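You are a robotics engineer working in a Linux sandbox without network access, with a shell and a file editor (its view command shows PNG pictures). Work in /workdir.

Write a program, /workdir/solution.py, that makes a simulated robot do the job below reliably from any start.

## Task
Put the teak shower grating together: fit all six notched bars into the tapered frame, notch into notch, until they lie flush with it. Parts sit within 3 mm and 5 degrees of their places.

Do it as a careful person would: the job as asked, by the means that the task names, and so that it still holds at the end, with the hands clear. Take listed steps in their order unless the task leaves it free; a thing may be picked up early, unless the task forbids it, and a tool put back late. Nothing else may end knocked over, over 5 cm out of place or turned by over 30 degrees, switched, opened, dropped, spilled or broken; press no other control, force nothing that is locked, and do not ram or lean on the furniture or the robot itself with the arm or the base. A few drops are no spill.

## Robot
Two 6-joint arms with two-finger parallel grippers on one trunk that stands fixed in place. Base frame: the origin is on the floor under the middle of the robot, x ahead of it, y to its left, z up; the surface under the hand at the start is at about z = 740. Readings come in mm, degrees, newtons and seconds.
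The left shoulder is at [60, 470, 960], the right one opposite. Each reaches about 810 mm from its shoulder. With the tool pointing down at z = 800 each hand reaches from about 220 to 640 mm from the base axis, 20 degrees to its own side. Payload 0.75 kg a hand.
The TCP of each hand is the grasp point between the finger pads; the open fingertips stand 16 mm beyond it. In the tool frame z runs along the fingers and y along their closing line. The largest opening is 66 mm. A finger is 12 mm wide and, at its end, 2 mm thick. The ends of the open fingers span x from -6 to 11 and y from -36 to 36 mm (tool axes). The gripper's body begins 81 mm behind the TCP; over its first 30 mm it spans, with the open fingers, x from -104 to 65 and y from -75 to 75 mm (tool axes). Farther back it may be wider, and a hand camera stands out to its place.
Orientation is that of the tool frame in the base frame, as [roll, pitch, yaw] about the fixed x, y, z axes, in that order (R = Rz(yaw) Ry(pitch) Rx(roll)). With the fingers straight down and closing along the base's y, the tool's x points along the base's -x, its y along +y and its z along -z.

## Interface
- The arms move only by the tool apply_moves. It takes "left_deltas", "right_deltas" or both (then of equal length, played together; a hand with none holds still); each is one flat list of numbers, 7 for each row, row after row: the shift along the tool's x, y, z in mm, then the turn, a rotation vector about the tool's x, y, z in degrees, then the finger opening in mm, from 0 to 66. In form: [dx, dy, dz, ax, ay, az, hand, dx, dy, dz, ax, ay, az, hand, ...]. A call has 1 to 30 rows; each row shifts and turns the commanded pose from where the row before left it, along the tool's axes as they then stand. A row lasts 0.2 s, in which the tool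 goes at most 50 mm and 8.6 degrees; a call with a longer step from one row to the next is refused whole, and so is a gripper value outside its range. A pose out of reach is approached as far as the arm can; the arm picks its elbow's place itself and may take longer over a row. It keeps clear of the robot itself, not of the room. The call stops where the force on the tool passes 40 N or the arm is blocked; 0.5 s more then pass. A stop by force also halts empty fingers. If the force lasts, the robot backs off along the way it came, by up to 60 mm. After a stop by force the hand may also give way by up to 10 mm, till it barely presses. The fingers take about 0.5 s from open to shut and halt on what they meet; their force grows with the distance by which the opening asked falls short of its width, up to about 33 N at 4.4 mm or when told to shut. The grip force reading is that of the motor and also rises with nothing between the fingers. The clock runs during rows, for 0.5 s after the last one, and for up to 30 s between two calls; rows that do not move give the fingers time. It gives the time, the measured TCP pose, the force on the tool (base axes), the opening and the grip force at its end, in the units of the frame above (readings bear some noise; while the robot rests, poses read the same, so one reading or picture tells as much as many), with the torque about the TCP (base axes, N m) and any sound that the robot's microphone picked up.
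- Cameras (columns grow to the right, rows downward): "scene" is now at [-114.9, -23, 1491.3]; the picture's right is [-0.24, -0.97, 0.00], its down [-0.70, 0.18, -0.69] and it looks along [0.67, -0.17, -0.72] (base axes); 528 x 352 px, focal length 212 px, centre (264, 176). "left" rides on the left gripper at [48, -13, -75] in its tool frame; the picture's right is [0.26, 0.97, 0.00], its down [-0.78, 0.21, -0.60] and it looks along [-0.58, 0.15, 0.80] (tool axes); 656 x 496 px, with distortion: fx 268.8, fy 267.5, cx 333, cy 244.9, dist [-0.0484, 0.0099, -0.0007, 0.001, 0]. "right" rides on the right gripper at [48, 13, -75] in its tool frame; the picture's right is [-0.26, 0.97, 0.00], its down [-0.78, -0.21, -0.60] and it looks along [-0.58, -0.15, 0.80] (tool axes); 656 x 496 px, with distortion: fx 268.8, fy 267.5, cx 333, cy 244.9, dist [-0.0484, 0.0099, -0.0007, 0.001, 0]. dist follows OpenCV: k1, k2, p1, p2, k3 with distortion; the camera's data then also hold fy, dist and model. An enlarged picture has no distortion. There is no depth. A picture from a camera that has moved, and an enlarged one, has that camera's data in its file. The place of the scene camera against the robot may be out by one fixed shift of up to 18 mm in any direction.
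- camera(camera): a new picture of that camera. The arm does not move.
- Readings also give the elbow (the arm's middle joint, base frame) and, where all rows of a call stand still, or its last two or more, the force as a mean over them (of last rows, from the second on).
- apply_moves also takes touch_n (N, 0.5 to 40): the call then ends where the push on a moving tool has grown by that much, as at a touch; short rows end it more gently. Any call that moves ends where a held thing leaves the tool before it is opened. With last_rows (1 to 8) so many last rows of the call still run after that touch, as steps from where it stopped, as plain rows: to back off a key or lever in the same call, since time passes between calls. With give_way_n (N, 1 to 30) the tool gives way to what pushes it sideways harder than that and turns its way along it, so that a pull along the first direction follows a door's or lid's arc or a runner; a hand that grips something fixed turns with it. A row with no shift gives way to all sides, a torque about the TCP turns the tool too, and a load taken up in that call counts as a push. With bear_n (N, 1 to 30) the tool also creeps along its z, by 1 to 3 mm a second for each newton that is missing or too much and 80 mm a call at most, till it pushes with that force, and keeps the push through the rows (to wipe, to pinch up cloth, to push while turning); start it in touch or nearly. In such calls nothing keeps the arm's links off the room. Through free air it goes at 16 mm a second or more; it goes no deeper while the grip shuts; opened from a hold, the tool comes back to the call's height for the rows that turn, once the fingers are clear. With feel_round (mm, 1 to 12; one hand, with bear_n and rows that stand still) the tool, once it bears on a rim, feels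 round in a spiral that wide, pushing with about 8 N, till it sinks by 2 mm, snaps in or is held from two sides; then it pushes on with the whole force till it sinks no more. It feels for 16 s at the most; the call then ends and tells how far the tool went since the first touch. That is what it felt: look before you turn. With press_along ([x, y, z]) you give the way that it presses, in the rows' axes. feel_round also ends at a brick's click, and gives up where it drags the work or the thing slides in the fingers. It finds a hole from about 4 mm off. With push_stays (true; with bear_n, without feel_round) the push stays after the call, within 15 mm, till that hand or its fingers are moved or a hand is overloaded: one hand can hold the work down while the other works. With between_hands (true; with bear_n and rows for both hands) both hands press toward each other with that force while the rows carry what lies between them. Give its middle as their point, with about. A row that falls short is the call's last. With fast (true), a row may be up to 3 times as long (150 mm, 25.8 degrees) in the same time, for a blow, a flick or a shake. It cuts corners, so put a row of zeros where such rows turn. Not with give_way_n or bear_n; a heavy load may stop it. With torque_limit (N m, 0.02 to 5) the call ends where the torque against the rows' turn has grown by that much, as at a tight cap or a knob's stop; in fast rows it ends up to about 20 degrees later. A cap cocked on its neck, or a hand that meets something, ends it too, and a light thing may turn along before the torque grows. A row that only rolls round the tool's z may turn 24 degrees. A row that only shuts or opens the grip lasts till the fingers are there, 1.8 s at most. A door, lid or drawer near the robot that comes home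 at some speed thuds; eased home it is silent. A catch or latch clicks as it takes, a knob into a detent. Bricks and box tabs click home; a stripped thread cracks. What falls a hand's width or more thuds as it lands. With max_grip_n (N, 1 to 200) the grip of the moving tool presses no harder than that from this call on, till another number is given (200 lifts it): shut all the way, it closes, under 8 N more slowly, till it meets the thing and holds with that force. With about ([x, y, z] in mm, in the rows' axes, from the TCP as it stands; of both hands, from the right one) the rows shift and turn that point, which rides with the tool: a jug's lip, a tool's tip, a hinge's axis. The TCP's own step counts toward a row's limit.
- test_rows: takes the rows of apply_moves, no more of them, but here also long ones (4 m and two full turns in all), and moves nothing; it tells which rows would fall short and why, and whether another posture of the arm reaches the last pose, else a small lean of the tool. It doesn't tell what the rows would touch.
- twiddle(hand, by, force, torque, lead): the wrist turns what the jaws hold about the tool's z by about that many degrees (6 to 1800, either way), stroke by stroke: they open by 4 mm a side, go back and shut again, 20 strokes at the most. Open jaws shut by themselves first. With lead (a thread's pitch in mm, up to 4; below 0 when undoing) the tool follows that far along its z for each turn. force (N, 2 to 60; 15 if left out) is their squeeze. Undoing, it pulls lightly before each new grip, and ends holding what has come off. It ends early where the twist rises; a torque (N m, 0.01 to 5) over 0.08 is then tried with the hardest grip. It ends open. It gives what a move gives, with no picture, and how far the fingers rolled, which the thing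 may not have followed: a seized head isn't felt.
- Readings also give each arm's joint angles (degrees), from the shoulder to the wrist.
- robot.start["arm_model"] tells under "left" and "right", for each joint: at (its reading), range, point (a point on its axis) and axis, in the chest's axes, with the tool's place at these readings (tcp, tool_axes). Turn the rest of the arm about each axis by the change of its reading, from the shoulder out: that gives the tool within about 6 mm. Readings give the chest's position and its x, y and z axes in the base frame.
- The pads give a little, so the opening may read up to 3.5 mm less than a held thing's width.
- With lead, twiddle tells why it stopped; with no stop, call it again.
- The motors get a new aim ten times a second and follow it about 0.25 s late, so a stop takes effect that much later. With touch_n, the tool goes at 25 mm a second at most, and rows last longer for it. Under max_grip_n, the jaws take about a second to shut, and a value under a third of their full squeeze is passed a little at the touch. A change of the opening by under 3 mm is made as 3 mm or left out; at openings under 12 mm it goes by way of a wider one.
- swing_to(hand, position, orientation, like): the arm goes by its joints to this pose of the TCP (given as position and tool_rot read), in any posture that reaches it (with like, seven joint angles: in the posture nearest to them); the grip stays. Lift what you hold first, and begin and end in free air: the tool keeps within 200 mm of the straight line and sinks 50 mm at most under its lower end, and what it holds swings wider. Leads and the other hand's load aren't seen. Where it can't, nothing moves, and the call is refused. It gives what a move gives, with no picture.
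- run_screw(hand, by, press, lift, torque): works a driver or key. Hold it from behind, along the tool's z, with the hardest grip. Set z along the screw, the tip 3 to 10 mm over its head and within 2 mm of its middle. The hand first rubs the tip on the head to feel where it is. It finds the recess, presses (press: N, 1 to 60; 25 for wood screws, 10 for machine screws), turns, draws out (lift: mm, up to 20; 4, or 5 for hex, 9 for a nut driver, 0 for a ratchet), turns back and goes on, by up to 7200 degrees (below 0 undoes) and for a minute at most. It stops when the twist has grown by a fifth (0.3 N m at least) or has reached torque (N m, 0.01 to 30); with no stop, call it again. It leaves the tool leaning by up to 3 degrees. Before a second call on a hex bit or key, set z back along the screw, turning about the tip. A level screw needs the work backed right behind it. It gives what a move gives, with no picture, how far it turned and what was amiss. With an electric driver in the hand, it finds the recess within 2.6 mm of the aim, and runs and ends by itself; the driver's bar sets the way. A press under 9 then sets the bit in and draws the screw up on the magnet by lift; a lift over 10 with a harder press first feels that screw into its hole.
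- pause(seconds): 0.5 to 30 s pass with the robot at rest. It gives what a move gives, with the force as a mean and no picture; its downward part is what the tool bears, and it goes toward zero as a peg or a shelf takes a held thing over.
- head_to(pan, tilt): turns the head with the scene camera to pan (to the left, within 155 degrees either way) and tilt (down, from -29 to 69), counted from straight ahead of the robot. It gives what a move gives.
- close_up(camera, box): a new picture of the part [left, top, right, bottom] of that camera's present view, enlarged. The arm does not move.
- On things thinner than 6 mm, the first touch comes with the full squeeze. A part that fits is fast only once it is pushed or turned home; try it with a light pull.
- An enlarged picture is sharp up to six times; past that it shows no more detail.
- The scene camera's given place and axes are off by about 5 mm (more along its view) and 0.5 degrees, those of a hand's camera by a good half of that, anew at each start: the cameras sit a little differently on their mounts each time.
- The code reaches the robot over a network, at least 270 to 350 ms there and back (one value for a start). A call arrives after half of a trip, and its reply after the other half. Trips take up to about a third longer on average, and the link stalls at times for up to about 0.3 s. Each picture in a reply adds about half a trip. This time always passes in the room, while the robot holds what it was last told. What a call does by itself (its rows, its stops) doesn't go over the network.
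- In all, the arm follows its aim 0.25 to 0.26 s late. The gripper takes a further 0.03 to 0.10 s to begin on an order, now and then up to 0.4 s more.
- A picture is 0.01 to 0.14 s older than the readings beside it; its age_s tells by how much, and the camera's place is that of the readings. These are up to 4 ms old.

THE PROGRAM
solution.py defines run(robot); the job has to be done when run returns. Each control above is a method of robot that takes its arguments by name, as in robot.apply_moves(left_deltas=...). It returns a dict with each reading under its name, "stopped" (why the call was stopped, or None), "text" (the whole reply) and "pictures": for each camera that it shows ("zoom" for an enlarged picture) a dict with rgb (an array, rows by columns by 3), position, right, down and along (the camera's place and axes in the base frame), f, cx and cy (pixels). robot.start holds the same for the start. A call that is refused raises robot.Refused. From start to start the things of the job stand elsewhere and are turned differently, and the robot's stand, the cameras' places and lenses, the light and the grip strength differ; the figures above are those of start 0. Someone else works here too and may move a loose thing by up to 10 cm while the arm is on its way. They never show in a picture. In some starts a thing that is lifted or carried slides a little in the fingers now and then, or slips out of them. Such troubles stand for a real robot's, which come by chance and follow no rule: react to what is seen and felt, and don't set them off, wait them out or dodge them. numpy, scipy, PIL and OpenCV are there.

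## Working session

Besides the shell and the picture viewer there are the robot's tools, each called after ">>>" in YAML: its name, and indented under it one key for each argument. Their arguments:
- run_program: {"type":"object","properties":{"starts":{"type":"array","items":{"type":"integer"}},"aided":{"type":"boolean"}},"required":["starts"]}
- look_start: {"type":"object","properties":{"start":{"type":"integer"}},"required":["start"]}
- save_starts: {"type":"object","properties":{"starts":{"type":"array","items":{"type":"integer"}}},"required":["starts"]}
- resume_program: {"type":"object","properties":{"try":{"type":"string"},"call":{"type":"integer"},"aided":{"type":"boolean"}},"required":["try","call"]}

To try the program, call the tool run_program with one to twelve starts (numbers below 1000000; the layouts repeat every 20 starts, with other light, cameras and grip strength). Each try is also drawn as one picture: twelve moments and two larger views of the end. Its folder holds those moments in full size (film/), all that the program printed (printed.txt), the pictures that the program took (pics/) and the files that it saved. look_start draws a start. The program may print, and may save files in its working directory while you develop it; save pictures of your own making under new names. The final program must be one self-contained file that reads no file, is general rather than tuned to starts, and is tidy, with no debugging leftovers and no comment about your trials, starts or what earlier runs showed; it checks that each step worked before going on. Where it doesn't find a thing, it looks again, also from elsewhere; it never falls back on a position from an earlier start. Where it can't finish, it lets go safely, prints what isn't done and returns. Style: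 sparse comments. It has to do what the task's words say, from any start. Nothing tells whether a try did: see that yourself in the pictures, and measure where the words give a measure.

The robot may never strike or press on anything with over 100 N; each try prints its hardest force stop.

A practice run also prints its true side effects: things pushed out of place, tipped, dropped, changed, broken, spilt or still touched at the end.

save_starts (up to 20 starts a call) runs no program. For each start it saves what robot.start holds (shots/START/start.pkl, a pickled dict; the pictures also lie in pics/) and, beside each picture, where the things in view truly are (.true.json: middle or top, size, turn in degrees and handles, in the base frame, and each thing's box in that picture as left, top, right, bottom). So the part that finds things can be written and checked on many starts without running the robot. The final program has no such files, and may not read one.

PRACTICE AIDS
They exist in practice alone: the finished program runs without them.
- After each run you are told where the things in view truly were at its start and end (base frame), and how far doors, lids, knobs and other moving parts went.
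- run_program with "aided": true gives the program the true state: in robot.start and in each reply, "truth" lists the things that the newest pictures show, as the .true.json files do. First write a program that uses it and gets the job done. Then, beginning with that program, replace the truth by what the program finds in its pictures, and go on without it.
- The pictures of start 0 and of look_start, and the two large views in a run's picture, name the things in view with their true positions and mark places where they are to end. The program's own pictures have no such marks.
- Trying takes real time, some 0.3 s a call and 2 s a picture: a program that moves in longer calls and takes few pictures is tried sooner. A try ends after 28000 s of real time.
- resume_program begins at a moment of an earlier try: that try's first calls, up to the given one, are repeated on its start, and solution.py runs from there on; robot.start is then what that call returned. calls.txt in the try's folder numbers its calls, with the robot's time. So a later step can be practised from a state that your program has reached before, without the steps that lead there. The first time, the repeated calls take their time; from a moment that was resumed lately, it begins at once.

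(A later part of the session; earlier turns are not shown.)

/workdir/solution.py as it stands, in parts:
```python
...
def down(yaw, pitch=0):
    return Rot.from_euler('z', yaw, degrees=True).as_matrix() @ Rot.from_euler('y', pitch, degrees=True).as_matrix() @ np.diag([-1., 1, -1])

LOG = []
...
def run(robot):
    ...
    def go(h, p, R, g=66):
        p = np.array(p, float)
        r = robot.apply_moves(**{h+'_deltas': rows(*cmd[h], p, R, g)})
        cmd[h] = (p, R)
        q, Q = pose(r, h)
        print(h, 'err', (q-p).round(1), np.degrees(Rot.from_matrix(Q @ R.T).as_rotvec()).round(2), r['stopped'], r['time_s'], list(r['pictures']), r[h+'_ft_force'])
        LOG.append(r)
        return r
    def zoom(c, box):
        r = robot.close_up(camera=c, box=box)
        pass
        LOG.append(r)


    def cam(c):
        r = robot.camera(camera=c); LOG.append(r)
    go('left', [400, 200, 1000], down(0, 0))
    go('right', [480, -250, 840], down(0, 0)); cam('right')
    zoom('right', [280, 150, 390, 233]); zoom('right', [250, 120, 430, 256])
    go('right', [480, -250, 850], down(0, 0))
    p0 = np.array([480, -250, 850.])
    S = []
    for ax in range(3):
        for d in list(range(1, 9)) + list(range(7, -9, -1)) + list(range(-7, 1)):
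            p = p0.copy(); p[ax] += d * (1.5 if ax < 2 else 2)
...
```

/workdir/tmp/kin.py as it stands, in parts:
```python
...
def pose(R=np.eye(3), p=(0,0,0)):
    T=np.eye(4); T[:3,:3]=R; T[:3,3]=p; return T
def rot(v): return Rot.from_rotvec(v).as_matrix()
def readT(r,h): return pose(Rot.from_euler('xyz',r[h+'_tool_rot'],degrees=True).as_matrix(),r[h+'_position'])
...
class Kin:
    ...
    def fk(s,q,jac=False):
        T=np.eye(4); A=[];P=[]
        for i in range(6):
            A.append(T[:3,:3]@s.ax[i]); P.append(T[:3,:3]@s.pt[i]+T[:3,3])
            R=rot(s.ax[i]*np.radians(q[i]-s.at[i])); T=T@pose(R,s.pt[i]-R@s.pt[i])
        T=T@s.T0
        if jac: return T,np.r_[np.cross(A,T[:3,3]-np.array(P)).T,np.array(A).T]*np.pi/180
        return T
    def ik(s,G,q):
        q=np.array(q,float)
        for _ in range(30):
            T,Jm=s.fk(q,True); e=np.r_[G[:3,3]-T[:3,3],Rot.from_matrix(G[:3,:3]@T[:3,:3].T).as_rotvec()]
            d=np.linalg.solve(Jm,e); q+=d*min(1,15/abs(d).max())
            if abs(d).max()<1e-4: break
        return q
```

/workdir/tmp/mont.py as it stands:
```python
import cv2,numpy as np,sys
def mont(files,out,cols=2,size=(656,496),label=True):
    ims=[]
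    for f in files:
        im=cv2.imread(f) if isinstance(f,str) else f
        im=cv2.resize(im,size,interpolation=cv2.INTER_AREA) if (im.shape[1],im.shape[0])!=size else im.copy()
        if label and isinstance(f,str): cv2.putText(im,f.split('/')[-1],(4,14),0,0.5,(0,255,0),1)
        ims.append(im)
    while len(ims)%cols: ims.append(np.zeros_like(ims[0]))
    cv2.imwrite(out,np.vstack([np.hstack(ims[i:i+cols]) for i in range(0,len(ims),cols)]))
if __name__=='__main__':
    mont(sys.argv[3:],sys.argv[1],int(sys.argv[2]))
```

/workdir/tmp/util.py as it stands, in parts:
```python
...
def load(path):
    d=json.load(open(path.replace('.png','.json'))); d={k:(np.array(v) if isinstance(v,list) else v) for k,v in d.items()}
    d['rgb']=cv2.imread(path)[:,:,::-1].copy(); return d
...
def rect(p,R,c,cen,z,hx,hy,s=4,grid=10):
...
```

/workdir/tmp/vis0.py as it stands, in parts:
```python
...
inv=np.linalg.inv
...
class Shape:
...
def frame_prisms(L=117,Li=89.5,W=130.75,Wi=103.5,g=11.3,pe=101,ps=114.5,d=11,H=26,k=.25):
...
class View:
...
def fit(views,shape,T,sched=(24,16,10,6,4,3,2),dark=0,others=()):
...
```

View /workdir/tmp/a.png

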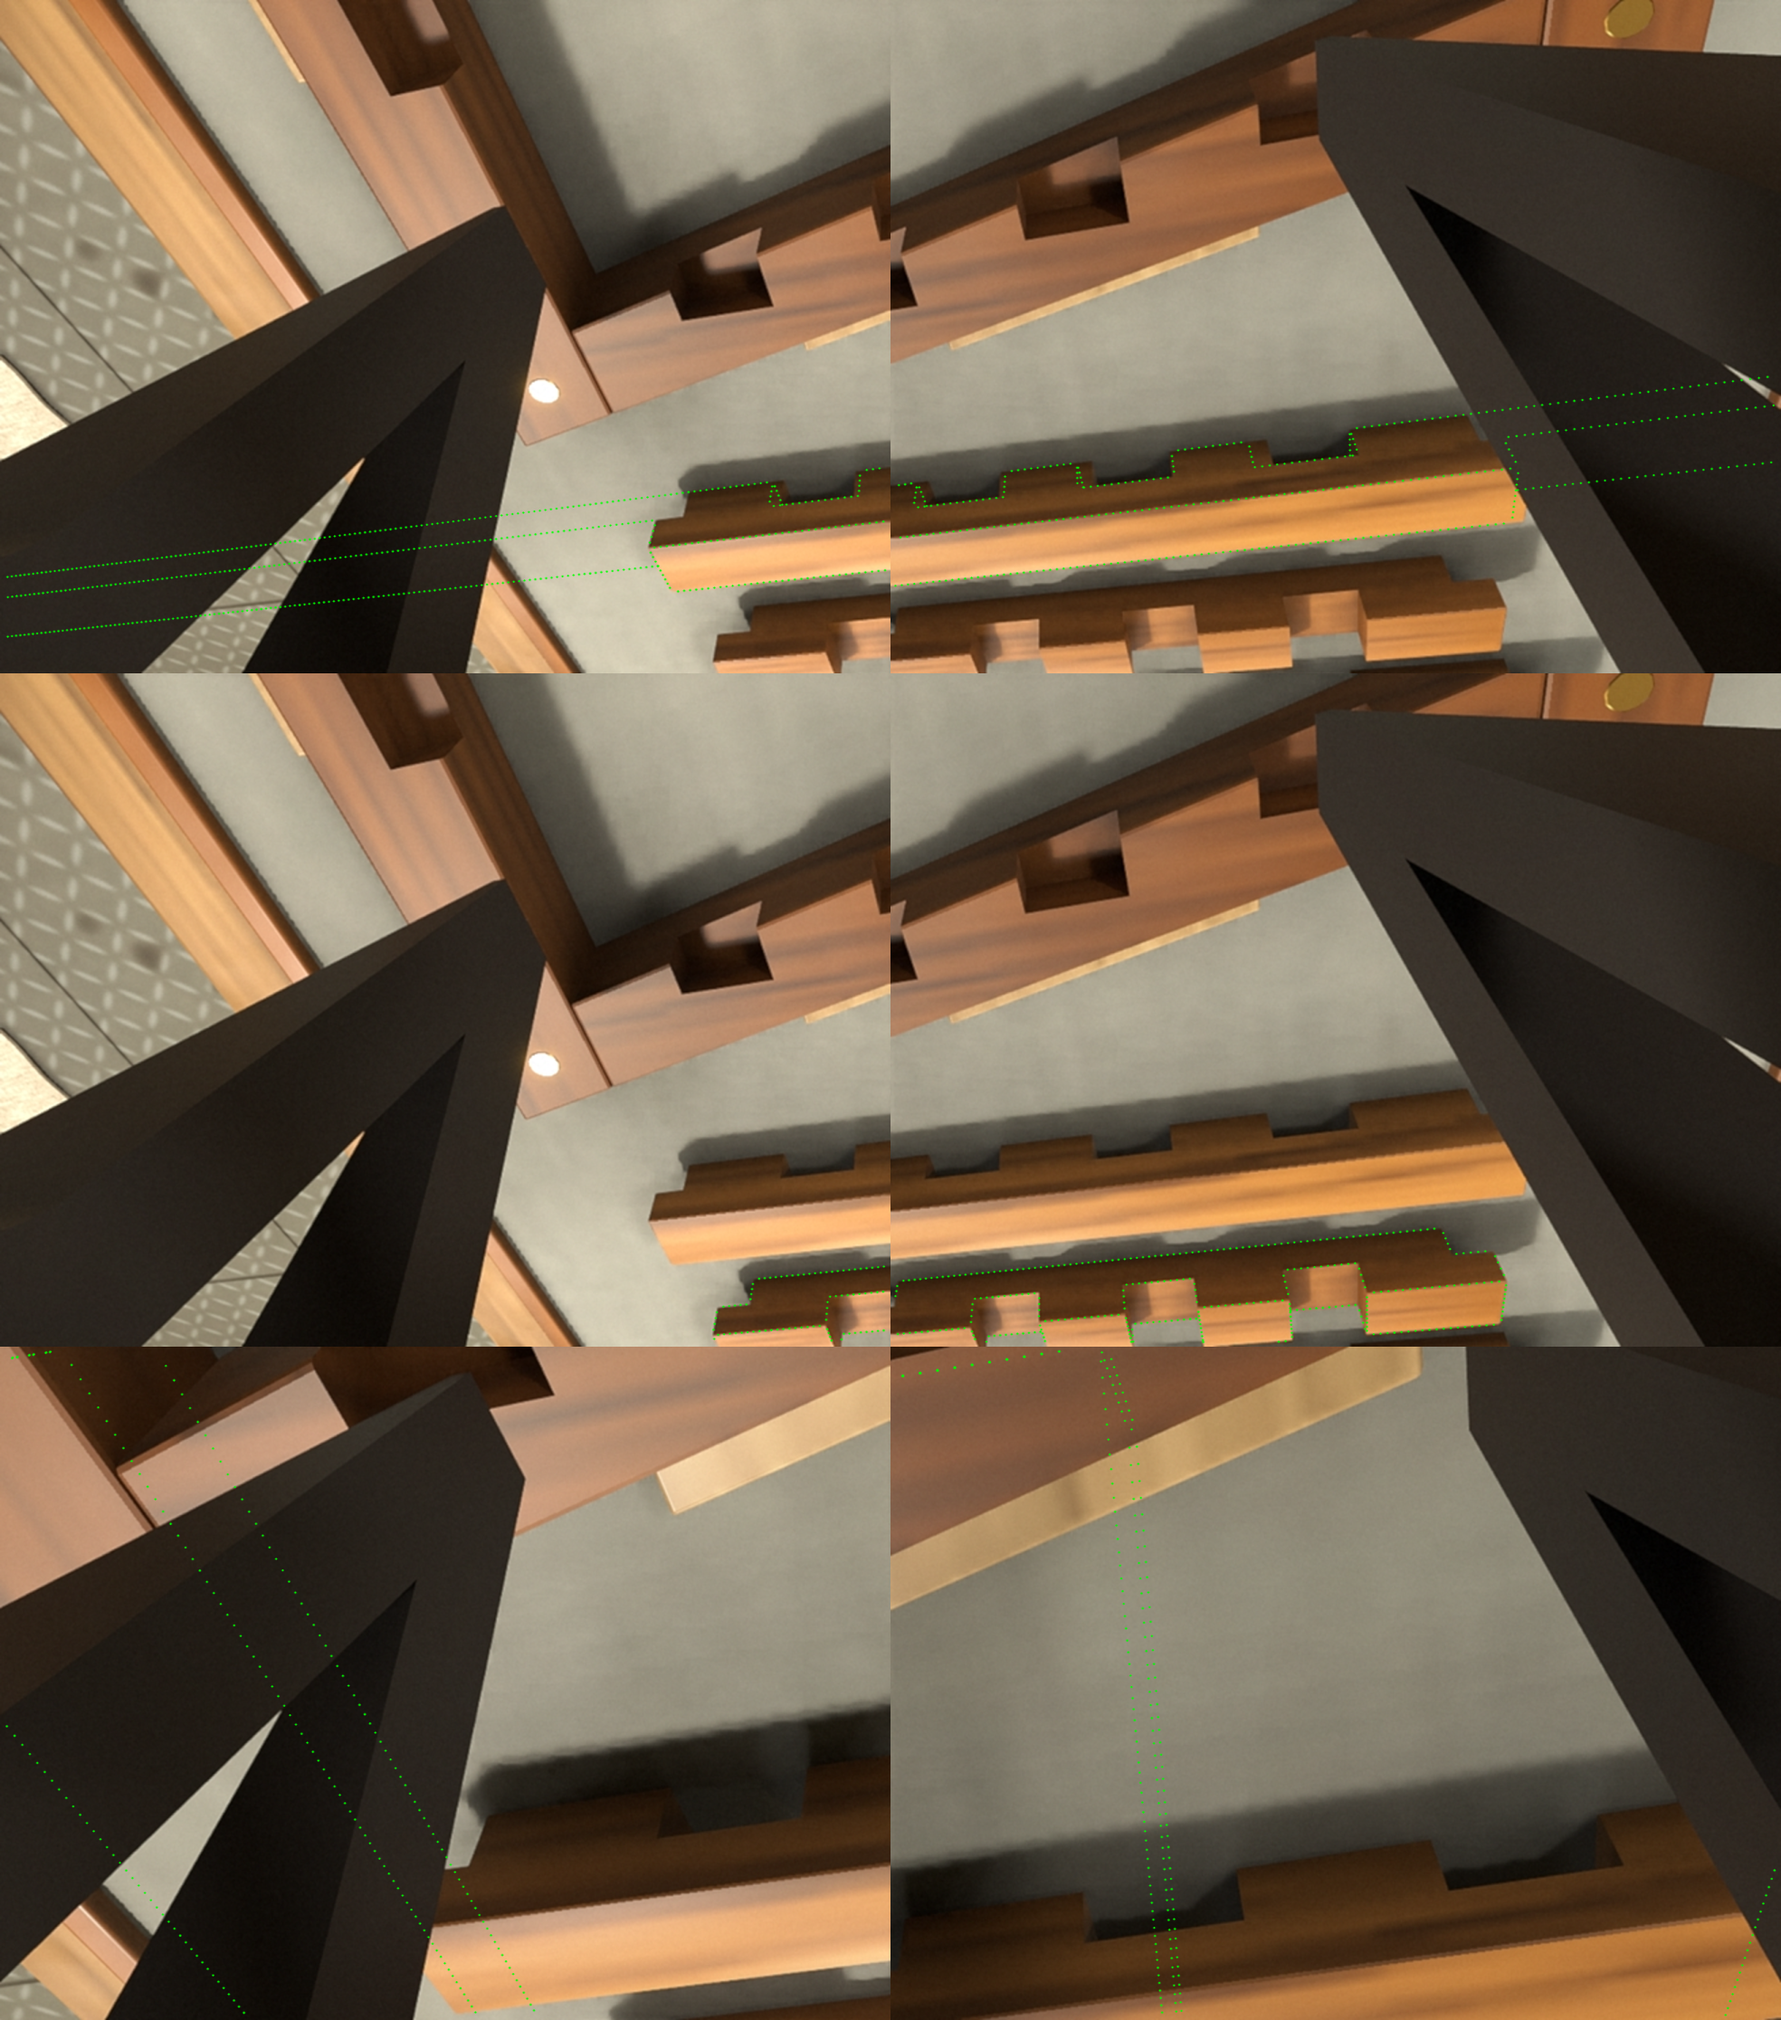

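```bash
cd /workdir; python3 - <<'EOF'
s=open('solution.py').read()
i=s.index("    go('left', [400, 200, 1000]")
s=s[:i]+'''
    print(robot.test_rows(right_deltas=[0,0,0,0,0,0,66]))
    print(robot.test_rows(right_deltas=[-700,0,0,0,0,0,66])['text'])
    go('left', [400, 300, 1000], down(0, 0))
    go('right', [480, -250, 900], down(0, 0))
    go('right', [480, -250, 800], down(0, 0))
    for g in (66, 44, 22, 0):
        go('right', [480, -250, 800], down(0, 0), g); r = robot.pause(seconds=1); print(r['right_finger_gap'], r['right_grip_force']); cam('right'); zoom('right', [210, 110, 490, 320])
    zoom('scene', [235, 120, 355, 200])
    for z in (785, 780, 775, 770, 765, 760, 755, 750, 745, 740, 750, 760, 770, 780, 800):
        r = go('right', [480, -250, z], down(0, 0), 0); print(z, r['right_position'], r['right_moment'])
        if z in (785, 765, 740): cam('right')
    go('right', [505, -250, 840], down(0, 0), 22)
    go('right', [505, -250, 840], down(90, 0), 22); zoom('scene', [235, 100, 355, 180]); cam('scene')
    go('right', [505, -250, 840], down(0, 0), 22)
    go('right', [505, -250, 840], down(-90, 0), 22); zoom('scene', [235, 100, 355, 180])
    r = robot.swing_to(hand='right', position=[400, -400, 900], orientation=[180, 0, 180]); print(r['text'])
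    r = robot.head_to(pan=-20, tilt=52); print(r['text'], r['pictures'].keys())
    pickle.dump(LOG, open('log.pkl', 'wb'))
'''
open('solution.py','w').write(s)
EOF
```

```text
(no output)
```

>>> run_program:
  starts: [0]
  aided: true

```text
start 0: the program ran to its end; ended at 55 s after 49 calls; force stops 1, the hardest at 42 N; side effects: none; picture: runs/006_start0/film.png
truly, at the start (base frame, mm): notched teak bearer middle [495.0, 85.0, 763.0], turned -90.0 degrees; notched teak bearer middle [505.0, -530.0, 763.0], turned -90.0 degrees; notched teak bearer middle [515.0, -35.0, 763.0], turned -90.0 degrees; long teak cross slat middle [505.0, -590.0, 763.0], turned 0.0 degrees; medium teak cross slat middle [505.0, 25.0, 763.0], turned 180.0 degrees; short teak cross slat middle [505.0, -470.0, 763.0], turned 180.0 degrees; teak grating frame middle [505.0, -250.0, 765.0], turned -90.0 degrees; grating work board middle [505.0, -250.0, 750.0], turned -90.0 degrees
truly, at the end (base frame, mm): notched teak bearer middle [495.0, 85.0, 763.0], turned -90.0 degrees; notched teak bearer middle [505.0, -530.0, 763.0], turned -90.0 degrees; notched teak bearer middle [515.0, -35.0, 763.0], turned -90.0 degrees; long teak cross slat middle [505.0, -590.0, 763.0], turned 0.0 degrees; medium teak cross slat middle [505.0, 25.0, 763.0], turned 180.0 degrees; short teak cross slat middle [505.0, -470.0, 763.0], turned 180.0 degrees; teak grating frame middle [505.0, -250.0, 765.0], turned -90.0 degrees; grating work board middle [505.0, -250.0, 750.0], turned -90.0 degrees; lamp hood middle [417.0, -539.0, 533.0], turned -65.0 degrees; lamp work board middle [500.0, -250.0, 516.0], turned -90.0 degrees
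sured one 33.7 [] [-0.5, -0.5, 1.2]
740 [482.6, -248.3, 767.9] [-0.02, 0.08, 0.0]
right err [ 0.   0.3 18.2] [-0.1  0.2 -0.2] None 35.2 [] [1.2, 0.6, -1.1]
750 [480.0, -249.7, 768.2] [0.03, -0.07, 0.04]
right err [-1.8 -0.5 14.1] [-0.4  0.7 -0.2] None 36.2 [] [1.8, 0.5, -2.6]
760 [478.2, -250.5, 774.1] [0.03, -0.1, -0.02]
right err [-3.2 -1.3 12. ] [-0.6   1.1  -0.19] None 37.2 [] [-0.4, -0.1, -1.8]
770 [476.8, -251.3, 782.0] [0.03, -0.06, 0.01]
right err [-3.1 -0.9 11.3] [-0.5  1.  -0.2] None 38.2 [] [-0.1, -0.1, -2.5]
780 [476.9, -250.9, 791.3] [-0.01, -0.06, 0.03]
right err [-3.  -1.1 11.3] [-0.5  1.  -0.2] None 39.3 [] [0.7, 0.0, -1.4]
800 [477.0, -251.1, 811.3] [-0.01, -0.09, -0.02]
right err [-1.5  1.9 18.5] [-0.1  0.3 -0.2] None 40.5 [] [-1.5, -0.2, -0.7]
right err [-0.4  1.7 20.5] [-0.1  0.3 -0.5] None 43.7 [] [1.0, 0.8, -0.6]
right err [-0.1  1.6 21. ] [-0.1  0.2  0.1] None 47.9 [] [0.6, 1.1, -0.4]
right err [-0.2  1.3 21.2] [-0.2  0.2  0.4] None 51.1 [] [1.2, 0.3, -0.9]
time_s: 53.9
left_position: [399.8, 301.4, 995.4]
left_tool_rot: [-179.7, -0.6, -179.8]
left_ft_force: [1.0, -0.9, -0.1]
left_moment: [0.0, -0.02, -0.01]
left_finger_gap: 65.9
left_grip_force: 0.1
left_joint angles: [26.1, 5.2, 0.0, 96.0, 0.6, 79.3, 26.1]
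left_elbow: [138.1, 432.1, 1252.9]
right_position: [397.5, -398.7, 888.1]
right_tool_rot: [-179.5, -2.0, 179.9]
right_ft_force: [3.0, 1.3, -1.2]
right_moment: [0.01, 0.11, -0.03]
right_finger_gap: 22.1
right_grip_force: 0.0
right_joint angles: [12.0, 7.8, 0.0, 114.8, -0.1, 59.6, 12.1]
right_elbow: [157.1, -449.0, 1248.9]
chest position: [-0.0, -0.1, 959.9]
chest axes: [[1.0, 0.0, 0.0], [0.0, 1.0, 0.0], [0.0, 0.0, 1.0]]
head pan, tilt: [-14.0, 46.5]
stops so far: 1, the hardest at 42 N
time_s: 55.3
left_position: [399.8, 301.4, 995.4]
left_tool_rot: [-179.7, -0.6, -179.8]
left_ft_force: [0.6, -0.3, -0.1]
left_moment: [0.01, -0.02, 0.0]
left_finger_gap: 65.9
left_grip_force: 0.2
left_joint angles: [26.1, 5.2, 0.0, 96.0, 0.6, 79.3, 26.1]
left_elbow: [138.1, 432.1, 1252.9]
right_position: [397.2, -398.9, 888.1]
right_tool_rot: [-179.5, -2.0, 179.9]
right_ft_force: [3.3, 1.1, -1.1]
right_moment: [0.02, 0.09, -0.04]
right_finger_gap: 22.1
right_grip_force: 0.1
right_joint angles: [12.0, 7.7, 0.0, 114.9, -0.1, 59.6, 12.0]
right_elbow: [157.1, -449.0, 1248.9]
chest position: [-0.0, -0.1, 959.9]
chest axes: [[1.0, 0.0, 0.0], [0.0, 1.0, 0.0], [0.0, 0.0, 1.0]]
head pan, tilt: [-19.9, 51.9]
stops so far: 1, the hardest at 42 N dict_keys([])
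```

```bash
cd /workdir; head -c 4500 runs/006_start0/printed.txt; python3 tmp/mont.py tmp/a.png 4 $(ls runs/006_start0/pics/*.png | grep -v 000_); python3 -c "
import cv2; a=cv2.imread('tmp/a.png'); cv2.imwrite('tmp/a.png',cv2.resize(a,None,fx=.75,fy=.75,interpolation=cv2.INTER_AREA))"
```

```text
{'stopped': None, 'text': 'every row is in reach', 'every row is in reach': '', 'truth': [{'name': 'notched teak bearer', 'centre': [495.0, 85.0, 763.0], 'size': [22.0, 201.0, 22.0], 'yaw': -90.0, 'tilt': 0, 'foot_top_z': [752.0, 774.0]}, {'name': 'notched teak bearer', 'centre': [505.0, -530.0, 763.0], 'size': [22.0, 201.0, 22.0], 'yaw': -90.0, 'tilt': 0, 'foot_top_z': [752.0, 774.0]}, {'name': 'notched teak bearer', 'centre': [515.0, -35.0, 763.0], 'size': [22.0, 201.0, 22.0], 'yaw': -90.0, 'tilt': 0, 'foot_top_z': [752.0, 774.0]}, {'name': 'long teak cross slat', 'centre': [505.0, -590.0, 763.0], 'size': [253.0, 22.0, 22.0], 'yaw': 0.0, 'tilt': 0, 'foot_top_z': [752.0, 774.0]}, {'name': 'medium teak cross slat', 'centre': [505.0, 25.0, 763.0], 'size': [228.0, 22.0, 22.0], 'yaw': 180.0, 'tilt': 0, 'foot_top_z': [752.0, 774.0]}, {'name': 'short teak cross slat', 'centre': [505.0, -470.0, 763.0], 'size': [203.0, 22.0, 22.0], 'yaw': 180.0, 'tilt': 0, 'foot_top_z': [752.0, 774.0]}, {'name': 'teak grating frame', 'centre': [505.0, -250.0, 765.0], 'size': [320.0, 234.0, 26.0], 'yaw': -90.0, 'tilt': 0, 'foot_top_z': [752.0, 778.0]}, {'name': 'grating work board', 'centre': [505.0, -250.0, 750.0], 'size': [800.0, 350.0, 20.0], 'yaw': -90.0, 'tilt': 0, 'foot_top_z': [740.0, 760.0]}], 'pictures': {}}
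right hand would fall short: row 1 (row 1: the arm is stretched; short by 544.0 mm and 0.0 degrees; no clear posture reaches the last pose from here)
left err [-0.3  0.  -7.9] [ 0.3  1.3 -0.1] None 2.5 [] [3.7, -1.2, 0.1]
right err [-4.6 -0.4  4. ] [-0.1  0.2 -0.2] None 4.5 [] [-2.6, -1.4, 0.1]
right err [1.8 2.8 7.8] [ 0.3 -0.4 -0.2] None 5.9 [] [-0.5, 0.4, 0.4]
right err [1.6 2.7 6.9] [ 0.3 -0.4 -0.2] None 6.9 [] [0.1, 1.0, 0.9]
65.9 0.0
right err [1.4 2.6 5.3] [ 0.2 -0.4 -0.2] None 10.9 [] [0.4, 0.4, 1.1]
44.2 0.0
right err [1.1 2.  4.5] [ 0.2 -0.3 -0.2] None 14.9 [] [0.3, 1.1, 0.8]
22.1 0.0
right err [0.6 1.7 3.4] [ 0.2 -0.2 -0.2] None 18.9 [] [-1.1, 0.0, 0.7]
0.0 26.0
right err [2.1 2.6 6.4] [ 0.3 -0.4 -0.2] None 23.2 [] [0.2, 0.5, 1.2]
785 [482.1, -247.4, 791.4] [-0.05, 0.05, 0.0]
right err [2.4 2.8 5.8] [ 0.3 -0.5 -0.2] None 24.7 [] [1.0, -0.1, 1.8]
780 [482.4, -247.2, 785.8] [-0.02, 0.06, -0.01]
right err [2.2 2.7 5.4] [ 0.3 -0.5 -0.2] None 25.7 [] [0.7, 0.5, 0.7]
775 [482.2, -247.3, 780.4] [0.01, 0.08, 0.01]
right err [2.2 2.9 6.2] [ 0.3 -0.5 -0.2] None 26.7 [] [0.9, 0.8, 1.5]
770 [482.2, -247.1, 776.2] [-0.03, 0.07, 0.01]
right err [2.2 2.9 6.1] [ 0.3 -0.5 -0.2] None 27.8 [] [0.8, 1.3, 0.7]
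765 [482.2, -247.1, 771.1] [-0.04, 0.07, 0.03]
right err [1.7 2.2 7.9] [ 0.2 -0.3 -0.2] None 29.2 [] [-4.0, -3.0, 6.0]
760 [481.7, -247.8, 767.9] [0.0, 0.08, 0.0]
right err [ 1.8  2.2 12.7] [ 0.2 -0.3 -0.2] None 30.3 [] [-5.7, -4.5, 13.9]
755 [481.8, -247.8, 767.7] [-0.07, 0.19, -0.02]
right err [ 2.   2.2 17.4] [ 0.2 -0.4 -0.2] None 31.3 [] [-12.1, -7.1, 23.3]
750 [482.0, -247.8, 767.4] [-0.17, 0.27, -0.05]
right err [ 2.   2.5 22.1] [ 0.2 -0.4 -0.2] None 32.3 [] [-15.3, -8.6, 29.6]
745 [482.0, -247.5, 767.1] [-0.2, 0.33, -0.02]
right err [ 2.6  1.7 27.9] [ 0.2 -0.5 -0.3] stopped in row 1 (right hand): the force on the tool passed its limit at 42 N (the readings are from after the stop); the commanded pose is now the measured one 33.7 [] [-0.5, -0.5, 1.2]
740 [482.6, -248.3, 767.9] [-0.02, 0.08, 0.0]
right err [ 0.   0.3 18.2] [-0.1  0.2 -0.2] None 35.2 [] [1.2, 0.6, -1.1]
750 [480.0, -249.7, 768.2] [0.03, -0.07, 0.04]
right err [-1.8 -0.5 14.1] [-0.4  0.7 -0.2] None 36.2 [] [1.8, 0.5, -2.6]
760 [478.2, -250.5, 774.1] [0.03, -0.1, -0.02]
right err [-3.2 -1.3 12. ] [-0.6   1.1  -0.19] None 37.2 [] [-0.4, -0.1, -1.8]
770 [476.8, -251.3, 782.0] [0.03, -0.06, 0.01]
right err [-3.1 -0.9 11.3] [-0.5  1.  -0.2] None 38.2 [] [-0.1, -0.1, -2.5]
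780 [476.9, -250.9, 791.3] [-0.01, -0.06, 0.03]
right err [-3.  -1.1 11.3] [-0.5  1.  -0.2] None 39.3 [] [0.7, 0.0, -1.4]
800 [477.0, -251.1, 811.3] [-0.01, -0.09, -0.02]
right err [-1.5  1.9 18.5] [-0.1  0.3 -0.2] None 40.5 [] [-1.5, -0.2, -0.7]
right err [-0.4  1.7 20.5] [-0.1  0.3 -0.5] None 43.7 [] [1.0, 0.8, -0.6]
right err [-0.1  1.6 21. ] [-0.1  0.2  0.1] None 47.9 [] [0.6, 1.1, -0.4]
right err [-0.2  1.3 21.2] [-0.2  0.2  0.4] None 51.1 [] [1.2, 0.3, -0.9]
time_s: 53.9
left_position: [399.8, 301.4, 995.4]
left_tool_rot: [-179.7, -0.6, -179.8]
left_ft_force: [1.0, -0.9, -0.1]
left_moment: [0.0, -0.02, -0.01]
left_finger_gap: 65.9
left_grip_force: 0.1
left_joint angles: [26.1, 5.2, 0.0, 96.0, 0
```

View /workdir/tmp/a.png

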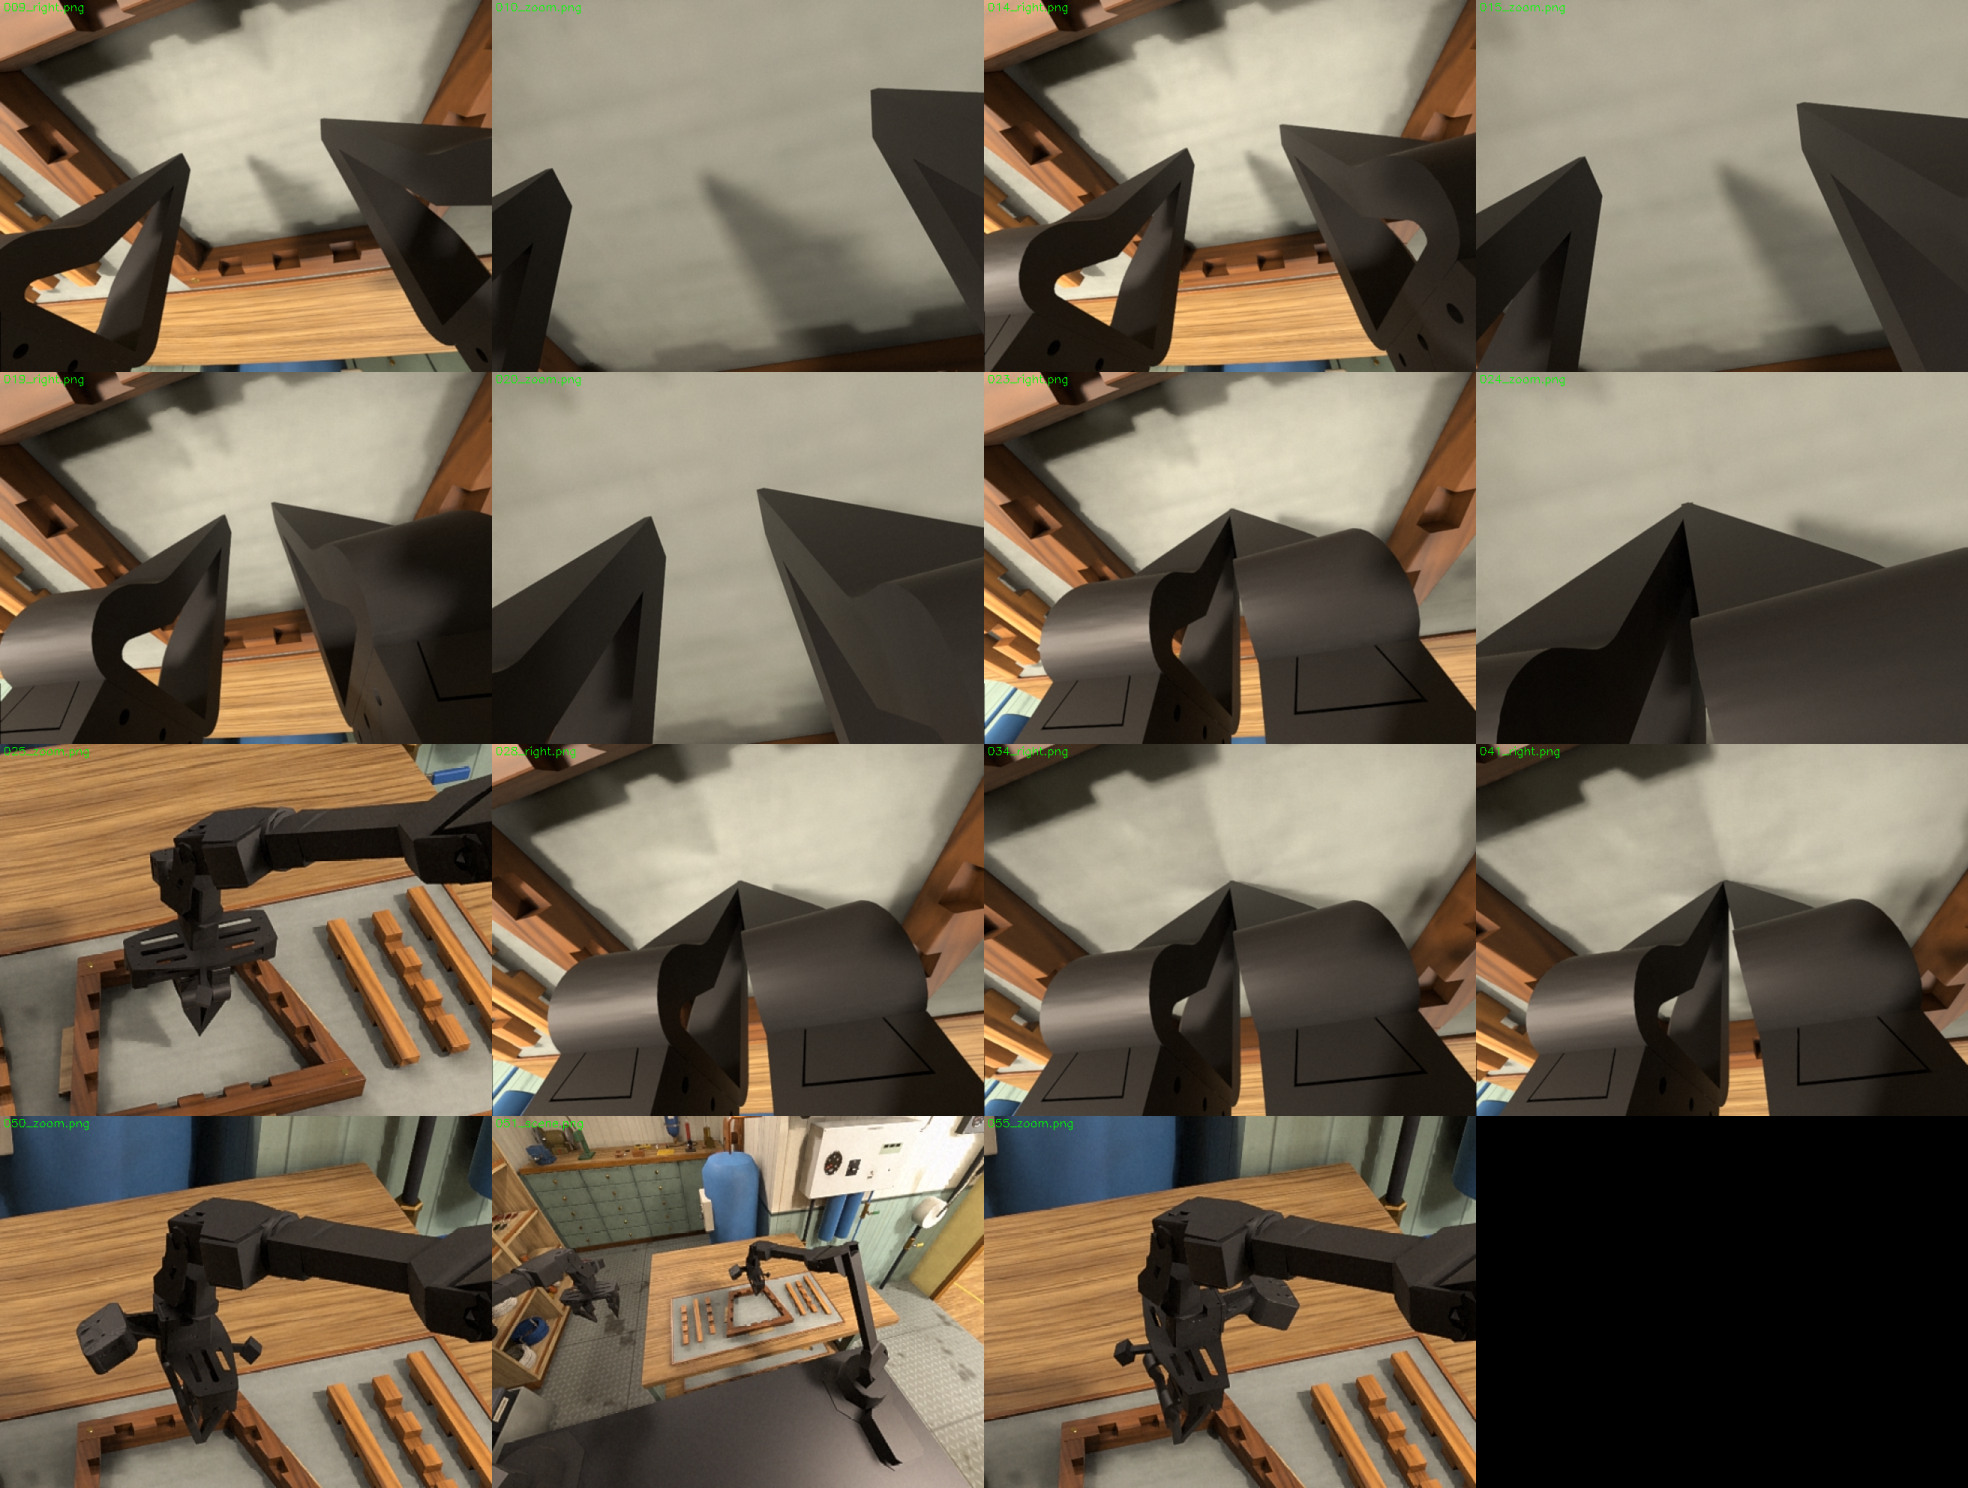

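```bash
cd /workdir; python3 - <<'EOF'
import sys; sys.path.insert(0,'tmp')
from kin import *
import pickle
np.set_printoptions(suppress=True,linewidth=200,precision=2)
st=pickle.load(open('shots/0/start.pkl','rb')); K=Kin(st,'right')
L=[r for r in pickle.load(open('runs/006_start0/log.pkl','rb')) if 'right_position' in r]
zs=[None,900,800,800,800,800,800,785,780,775,770,765,760,755,750,745]
for z,r in zip(zs,L):
    if z is None: continue
    q=np.array(r['right_joint angles'])[J]; G=pose(np.diag([-1.,1,-1]),[480,-250,z]); qc=K.ik(G,q); qm=K.ik(readT(r,'right'),q)
    T,Jm=K.fk(qm,True); tau=(Jm[:3].T@r['right_ft_force']/1000+Jm[3:].T@r['right_moment'])*180/np.pi
    print(z,'q-qm',q-qm,'e',qm-qc,'tau',tau)
S=pickle.load(open('runs/005_start0/steps.pkl','rb')); E=[];Tq=[]
for p,yaw,r in S:
    q=np.array(r['right_joint angles'])[J]; G=pose(rot([0,0,np.radians(yaw)])@np.diag([-1.,1,-1]),p); qc=K.ik(G,q); qm=K.ik(readT(r,'right'),q)
    T,Jm=K.fk(qm,True); tau=(Jm[:3].T@r['right_ft_force']/1000+Jm[3:].T@r['right_moment'])*180/np.pi
    E.append(qm-qc);Tq.append(tau)
E=np.array(E);Tq=np.array(Tq)
for j in range(6): print(j,np.polyfit(E[:,j],Tq[:,j],1),np.corrcoef(E[:,j],Tq[:,j])[0,1],Tq[:,j].min(),Tq[:,j].max())
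for run in ('003','004','006'):
  for r in pickle.load(open(f'runs/{run}_start0/log.pkl','rb')):
    if 'right_position' in r:
        q=np.array(r['right_joint angles'])[J]; print((K.fk(q)[:3,3]-r['right_position']).round(1),end='')
EOF
```

```text
900 q-qm [ 0.05 -0.01  0.03 -0.03  0.02  0.01] e [ 0.21 -0.91  0.71  0.01  0.42  0.41] tau [-0.    0.18  0.91  0.03  0.65 -0.01]
800 q-qm [ 0.   -0.03  0.07 -0.01 -0.08  0.02] e [ 0.17 -0.64 -0.58  0.09  0.72  0.31] tau [ 0.28 -0.07  0.07  0.13  0.13  0.  ]
800 q-qm [ 0.    0.01 -0.03 -0.01 -0.03  0.02] e [ 0.17 -0.58 -0.48  0.09  0.57  0.31] tau [ 0.4  -0.43 -0.34  0.11 -0.03 -0.  ]
800 q-qm [-0.03  0.05  0.01  0.09 -0.05 -0.08] e [ 0.2  -0.42 -0.42 -0.01  0.39  0.41] tau [ 0.06 -0.53 -0.39  0.04 -0.03  0.02]
800 q-qm [ 0.03  0.01  0.01  0.03 -0.1   0.02] e [ 0.14 -0.37 -0.32  0.04  0.34  0.31] tau [ 0.42 -0.43 -0.41  0.12 -0.08 -0.02]
800 q-qm [ 0.06  0.03 -0.01 -0.02  0.    0.08] e [ 0.11 -0.3  -0.21  0.1   0.24  0.26] tau [ 0.23 -0.18  0.18  0.09  0.19  0.01]
785 q-qm [ 0.04 -0.02  0.   -0.02 -0.03  0.06] e [ 0.13 -0.5  -0.53  0.09  0.53  0.27] tau [ 0.17 -0.57 -0.38  0.04 -0.02 -0.  ]
780 q-qm [ 0.02 -0.05  0.02  0.04 -0.03  0.01] e [ 0.15 -0.44 -0.51  0.04  0.37  0.33] tau [-0.27 -0.94 -0.69 -0.08 -0.11  0.01]
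775 q-qm [ 0.02  0.08 -0.13  0.04  0.1   0.01] e [ 0.15 -0.44 -0.42  0.04  0.27  0.33] tau [ 0.07 -0.42 -0.43  0.05 -0.11 -0.01]
770 q-qm [-0.   -0.02 -0.05  0.04  0.01 -0.01] e [ 0.17 -0.53 -0.44  0.04  0.38  0.35] tau [ 0.15 -0.85 -0.73  0.04 -0.16 -0.01]
765 q-qm [-0.   -0.01  0.    0.04 -0.05 -0.01] e [ 0.17 -0.53 -0.42  0.04  0.36  0.35] tau [ 0.4  -0.5  -0.59  0.1  -0.18 -0.03]
760 q-qm [ 0.04  0.01 -0.01  0.03 -0.08  0.04] e [ 0.12 -0.75 -0.41  0.05  0.8   0.3 ] tau [-0.38 -1.84  0.54 -0.09  1.05  0.  ]
755 q-qm [ 0.05 -0.03  0.01  0.03 -0.07  0.05] e [ 0.12 -1.32 -0.43  0.05  1.39  0.29] tau [-0.65 -5.05 -0.37 -0.17  1.61  0.02]
750 q-qm [ 0.04  0.06 -0.03  0.09 -0.02  0.  ] e [ 0.13 -1.92 -0.36 -0.01  1.83  0.34] tau [-0.36 -8.1   0.15 -0.09  3.08  0.05]
745 q-qm [ 0.01  0.    0.01  0.09 -0.11 -0.03] e [ 0.16 -2.49 -0.36 -0.01  2.4   0.37] tau [ -0.25 -10.35   0.07  -0.08   3.85   0.02]
0 [ 0.45 -0.04] 0.2659086599080752 -0.5899599999998586 0.4972000000000343
1 [0.08 0.07] 0.1312205926775937 -0.8244723582953466 0.9065114795655639
2 [1.69 0.12] 0.7606748083052421 -1.3955447400287295 1.430606364219153
3 [-0.24  0.01] -0.1666162262499706 -0.2579762360339261 0.2068092227509945
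4 [-0.84  0.01] -0.4415082128403173 -0.8729585744916442 0.8197794730444061
5 [ 0.02 -0.  ] 0.21322771562892928 -0.04997245826229716 0.04051496086592611
[-0.   0.1 -0.2][-0.2 -0.4 -0.6][ 0.   0.5 -0. ][-0.4 -0.3 -0.2][0.2 0.1 0.2][-0.1 -0.3 -0.5][-0.3  0.2 -0.1][ 0.3 -0.1  0.4][0.1 0.2 0.2][ 0.4 -0.4  0.4][0.1 0.1 0.1][-0.2  0.4 -0.4][ 0.1 -0.1 -0.2][-0.1  0.   0. ][-0.1  0.   0.1][ 0.3 -0.1  0.5][-0.  -0.2 -0.2][0.2 0.1 0.1][ 0.1 -0.  -0.2][ 0.2 -0.1  0.4][-0.3  0.2 -0.1][-0. -0. -0.][0.2 0.1 0. ][ 0.  -0.  -0.5][ 0.1  0.4 -0.1][-0.3  0.3 -0.3][-0.   0.3  0.1][-0.   0.3  0.3][ 0.1  0.4 -0.1][0.3 0.2 0.4][0.1 0.1 0.1][ 0.1  0.6 -0. ][-0.   0.6  0.2][-0.2  0.6 -0.4][ 0.1  0.4 -0.1][-0.6 -0.1 -0.5][-0.2  0.2  0.1][-0.   0.1 -0. ][-0.4 -0.  -0.4][ 0.2 -0.1 -0.2][-0.3 -0.  -0.2][-0.   0.6 -0.3][0.  0.2 0. ][-0.2  0.2 -0.5][-0.1  0.5  0.2]
```

```bash
cd /workdir; python3 - <<'EOF'
import sys; sys.path.insert(0,'tmp')
import vis0
from vis0 import *
from util import load, rect
vis0.OFF=.5
F=Shape(frame_prisms(L=116.5,Li=89.06,W=129.8,Wi=102.42,g=11.21,pe=100.9,ps=114.27,d=11.4,H=25.3))
W=pose(p=[505,-250,778]); d='runs/004_start0/pics/'
vs=[View(load(d+n+'.png')) for n in ['062_zoom','063_zoom','064_zoom']]
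T,_=fit(vs[:1],F,inv(vs[0].T)@W); C=W@inv(T)
out=[]
for n,cen,z,hx,hy in (('062_zoom',[505,-250],762,150,170),('063_zoom',[625,-250+360],760,70,60),('064_zoom',[385,-250-360],760,70,60)):
    p=load(d+n+'.png'); p['cx']-=.5;p['cy']-=.5
    out.append(rect(p,C[:3,:3].T,C[:3,3],cen,z,hx,hy))
cv2.imwrite('tmp/a.png',np.hstack([out[0],cv2.copyMakeBorder(np.vstack(out[1:]),0,out[0].shape[0]-2*out[1].shape[0],0,0,0)]))
import glob
ims=[cv2.imread(f'runs/006_start0/pics/{n}_zoom.png') for n in ('010','015','020')]
for im in ims:
    m=(im.max(2)<95).astype(np.uint8); m=cv2.morphologyEx(m,cv2.MORPH_OPEN,np.ones((2,2)))
    for c in cv2.findContours(m,cv2.RETR_EXTERNAL,cv2.CHAIN_APPROX_NONE)[0]:
        if len(c)>300: print([tuple(map(int,x)) for x in cv2.approxPolyDP(c,1.2,True)[:,0] if x[1]<300])
    print()
EOF
```

```text
[(0, 267), (107, 278), (81, 228), (72, 230)]
[(655, 126), (514, 120), (506, 123), (508, 185)]

[(146, 213), (137, 214), (23, 278), (0, 289), (168, 271), (168, 263)]
[(430, 141), (429, 148), (436, 204), (655, 161), (440, 139)]

[(213, 196), (203, 198), (232, 249)]
[(354, 160), (365, 217), (655, 211), (367, 158)]
```

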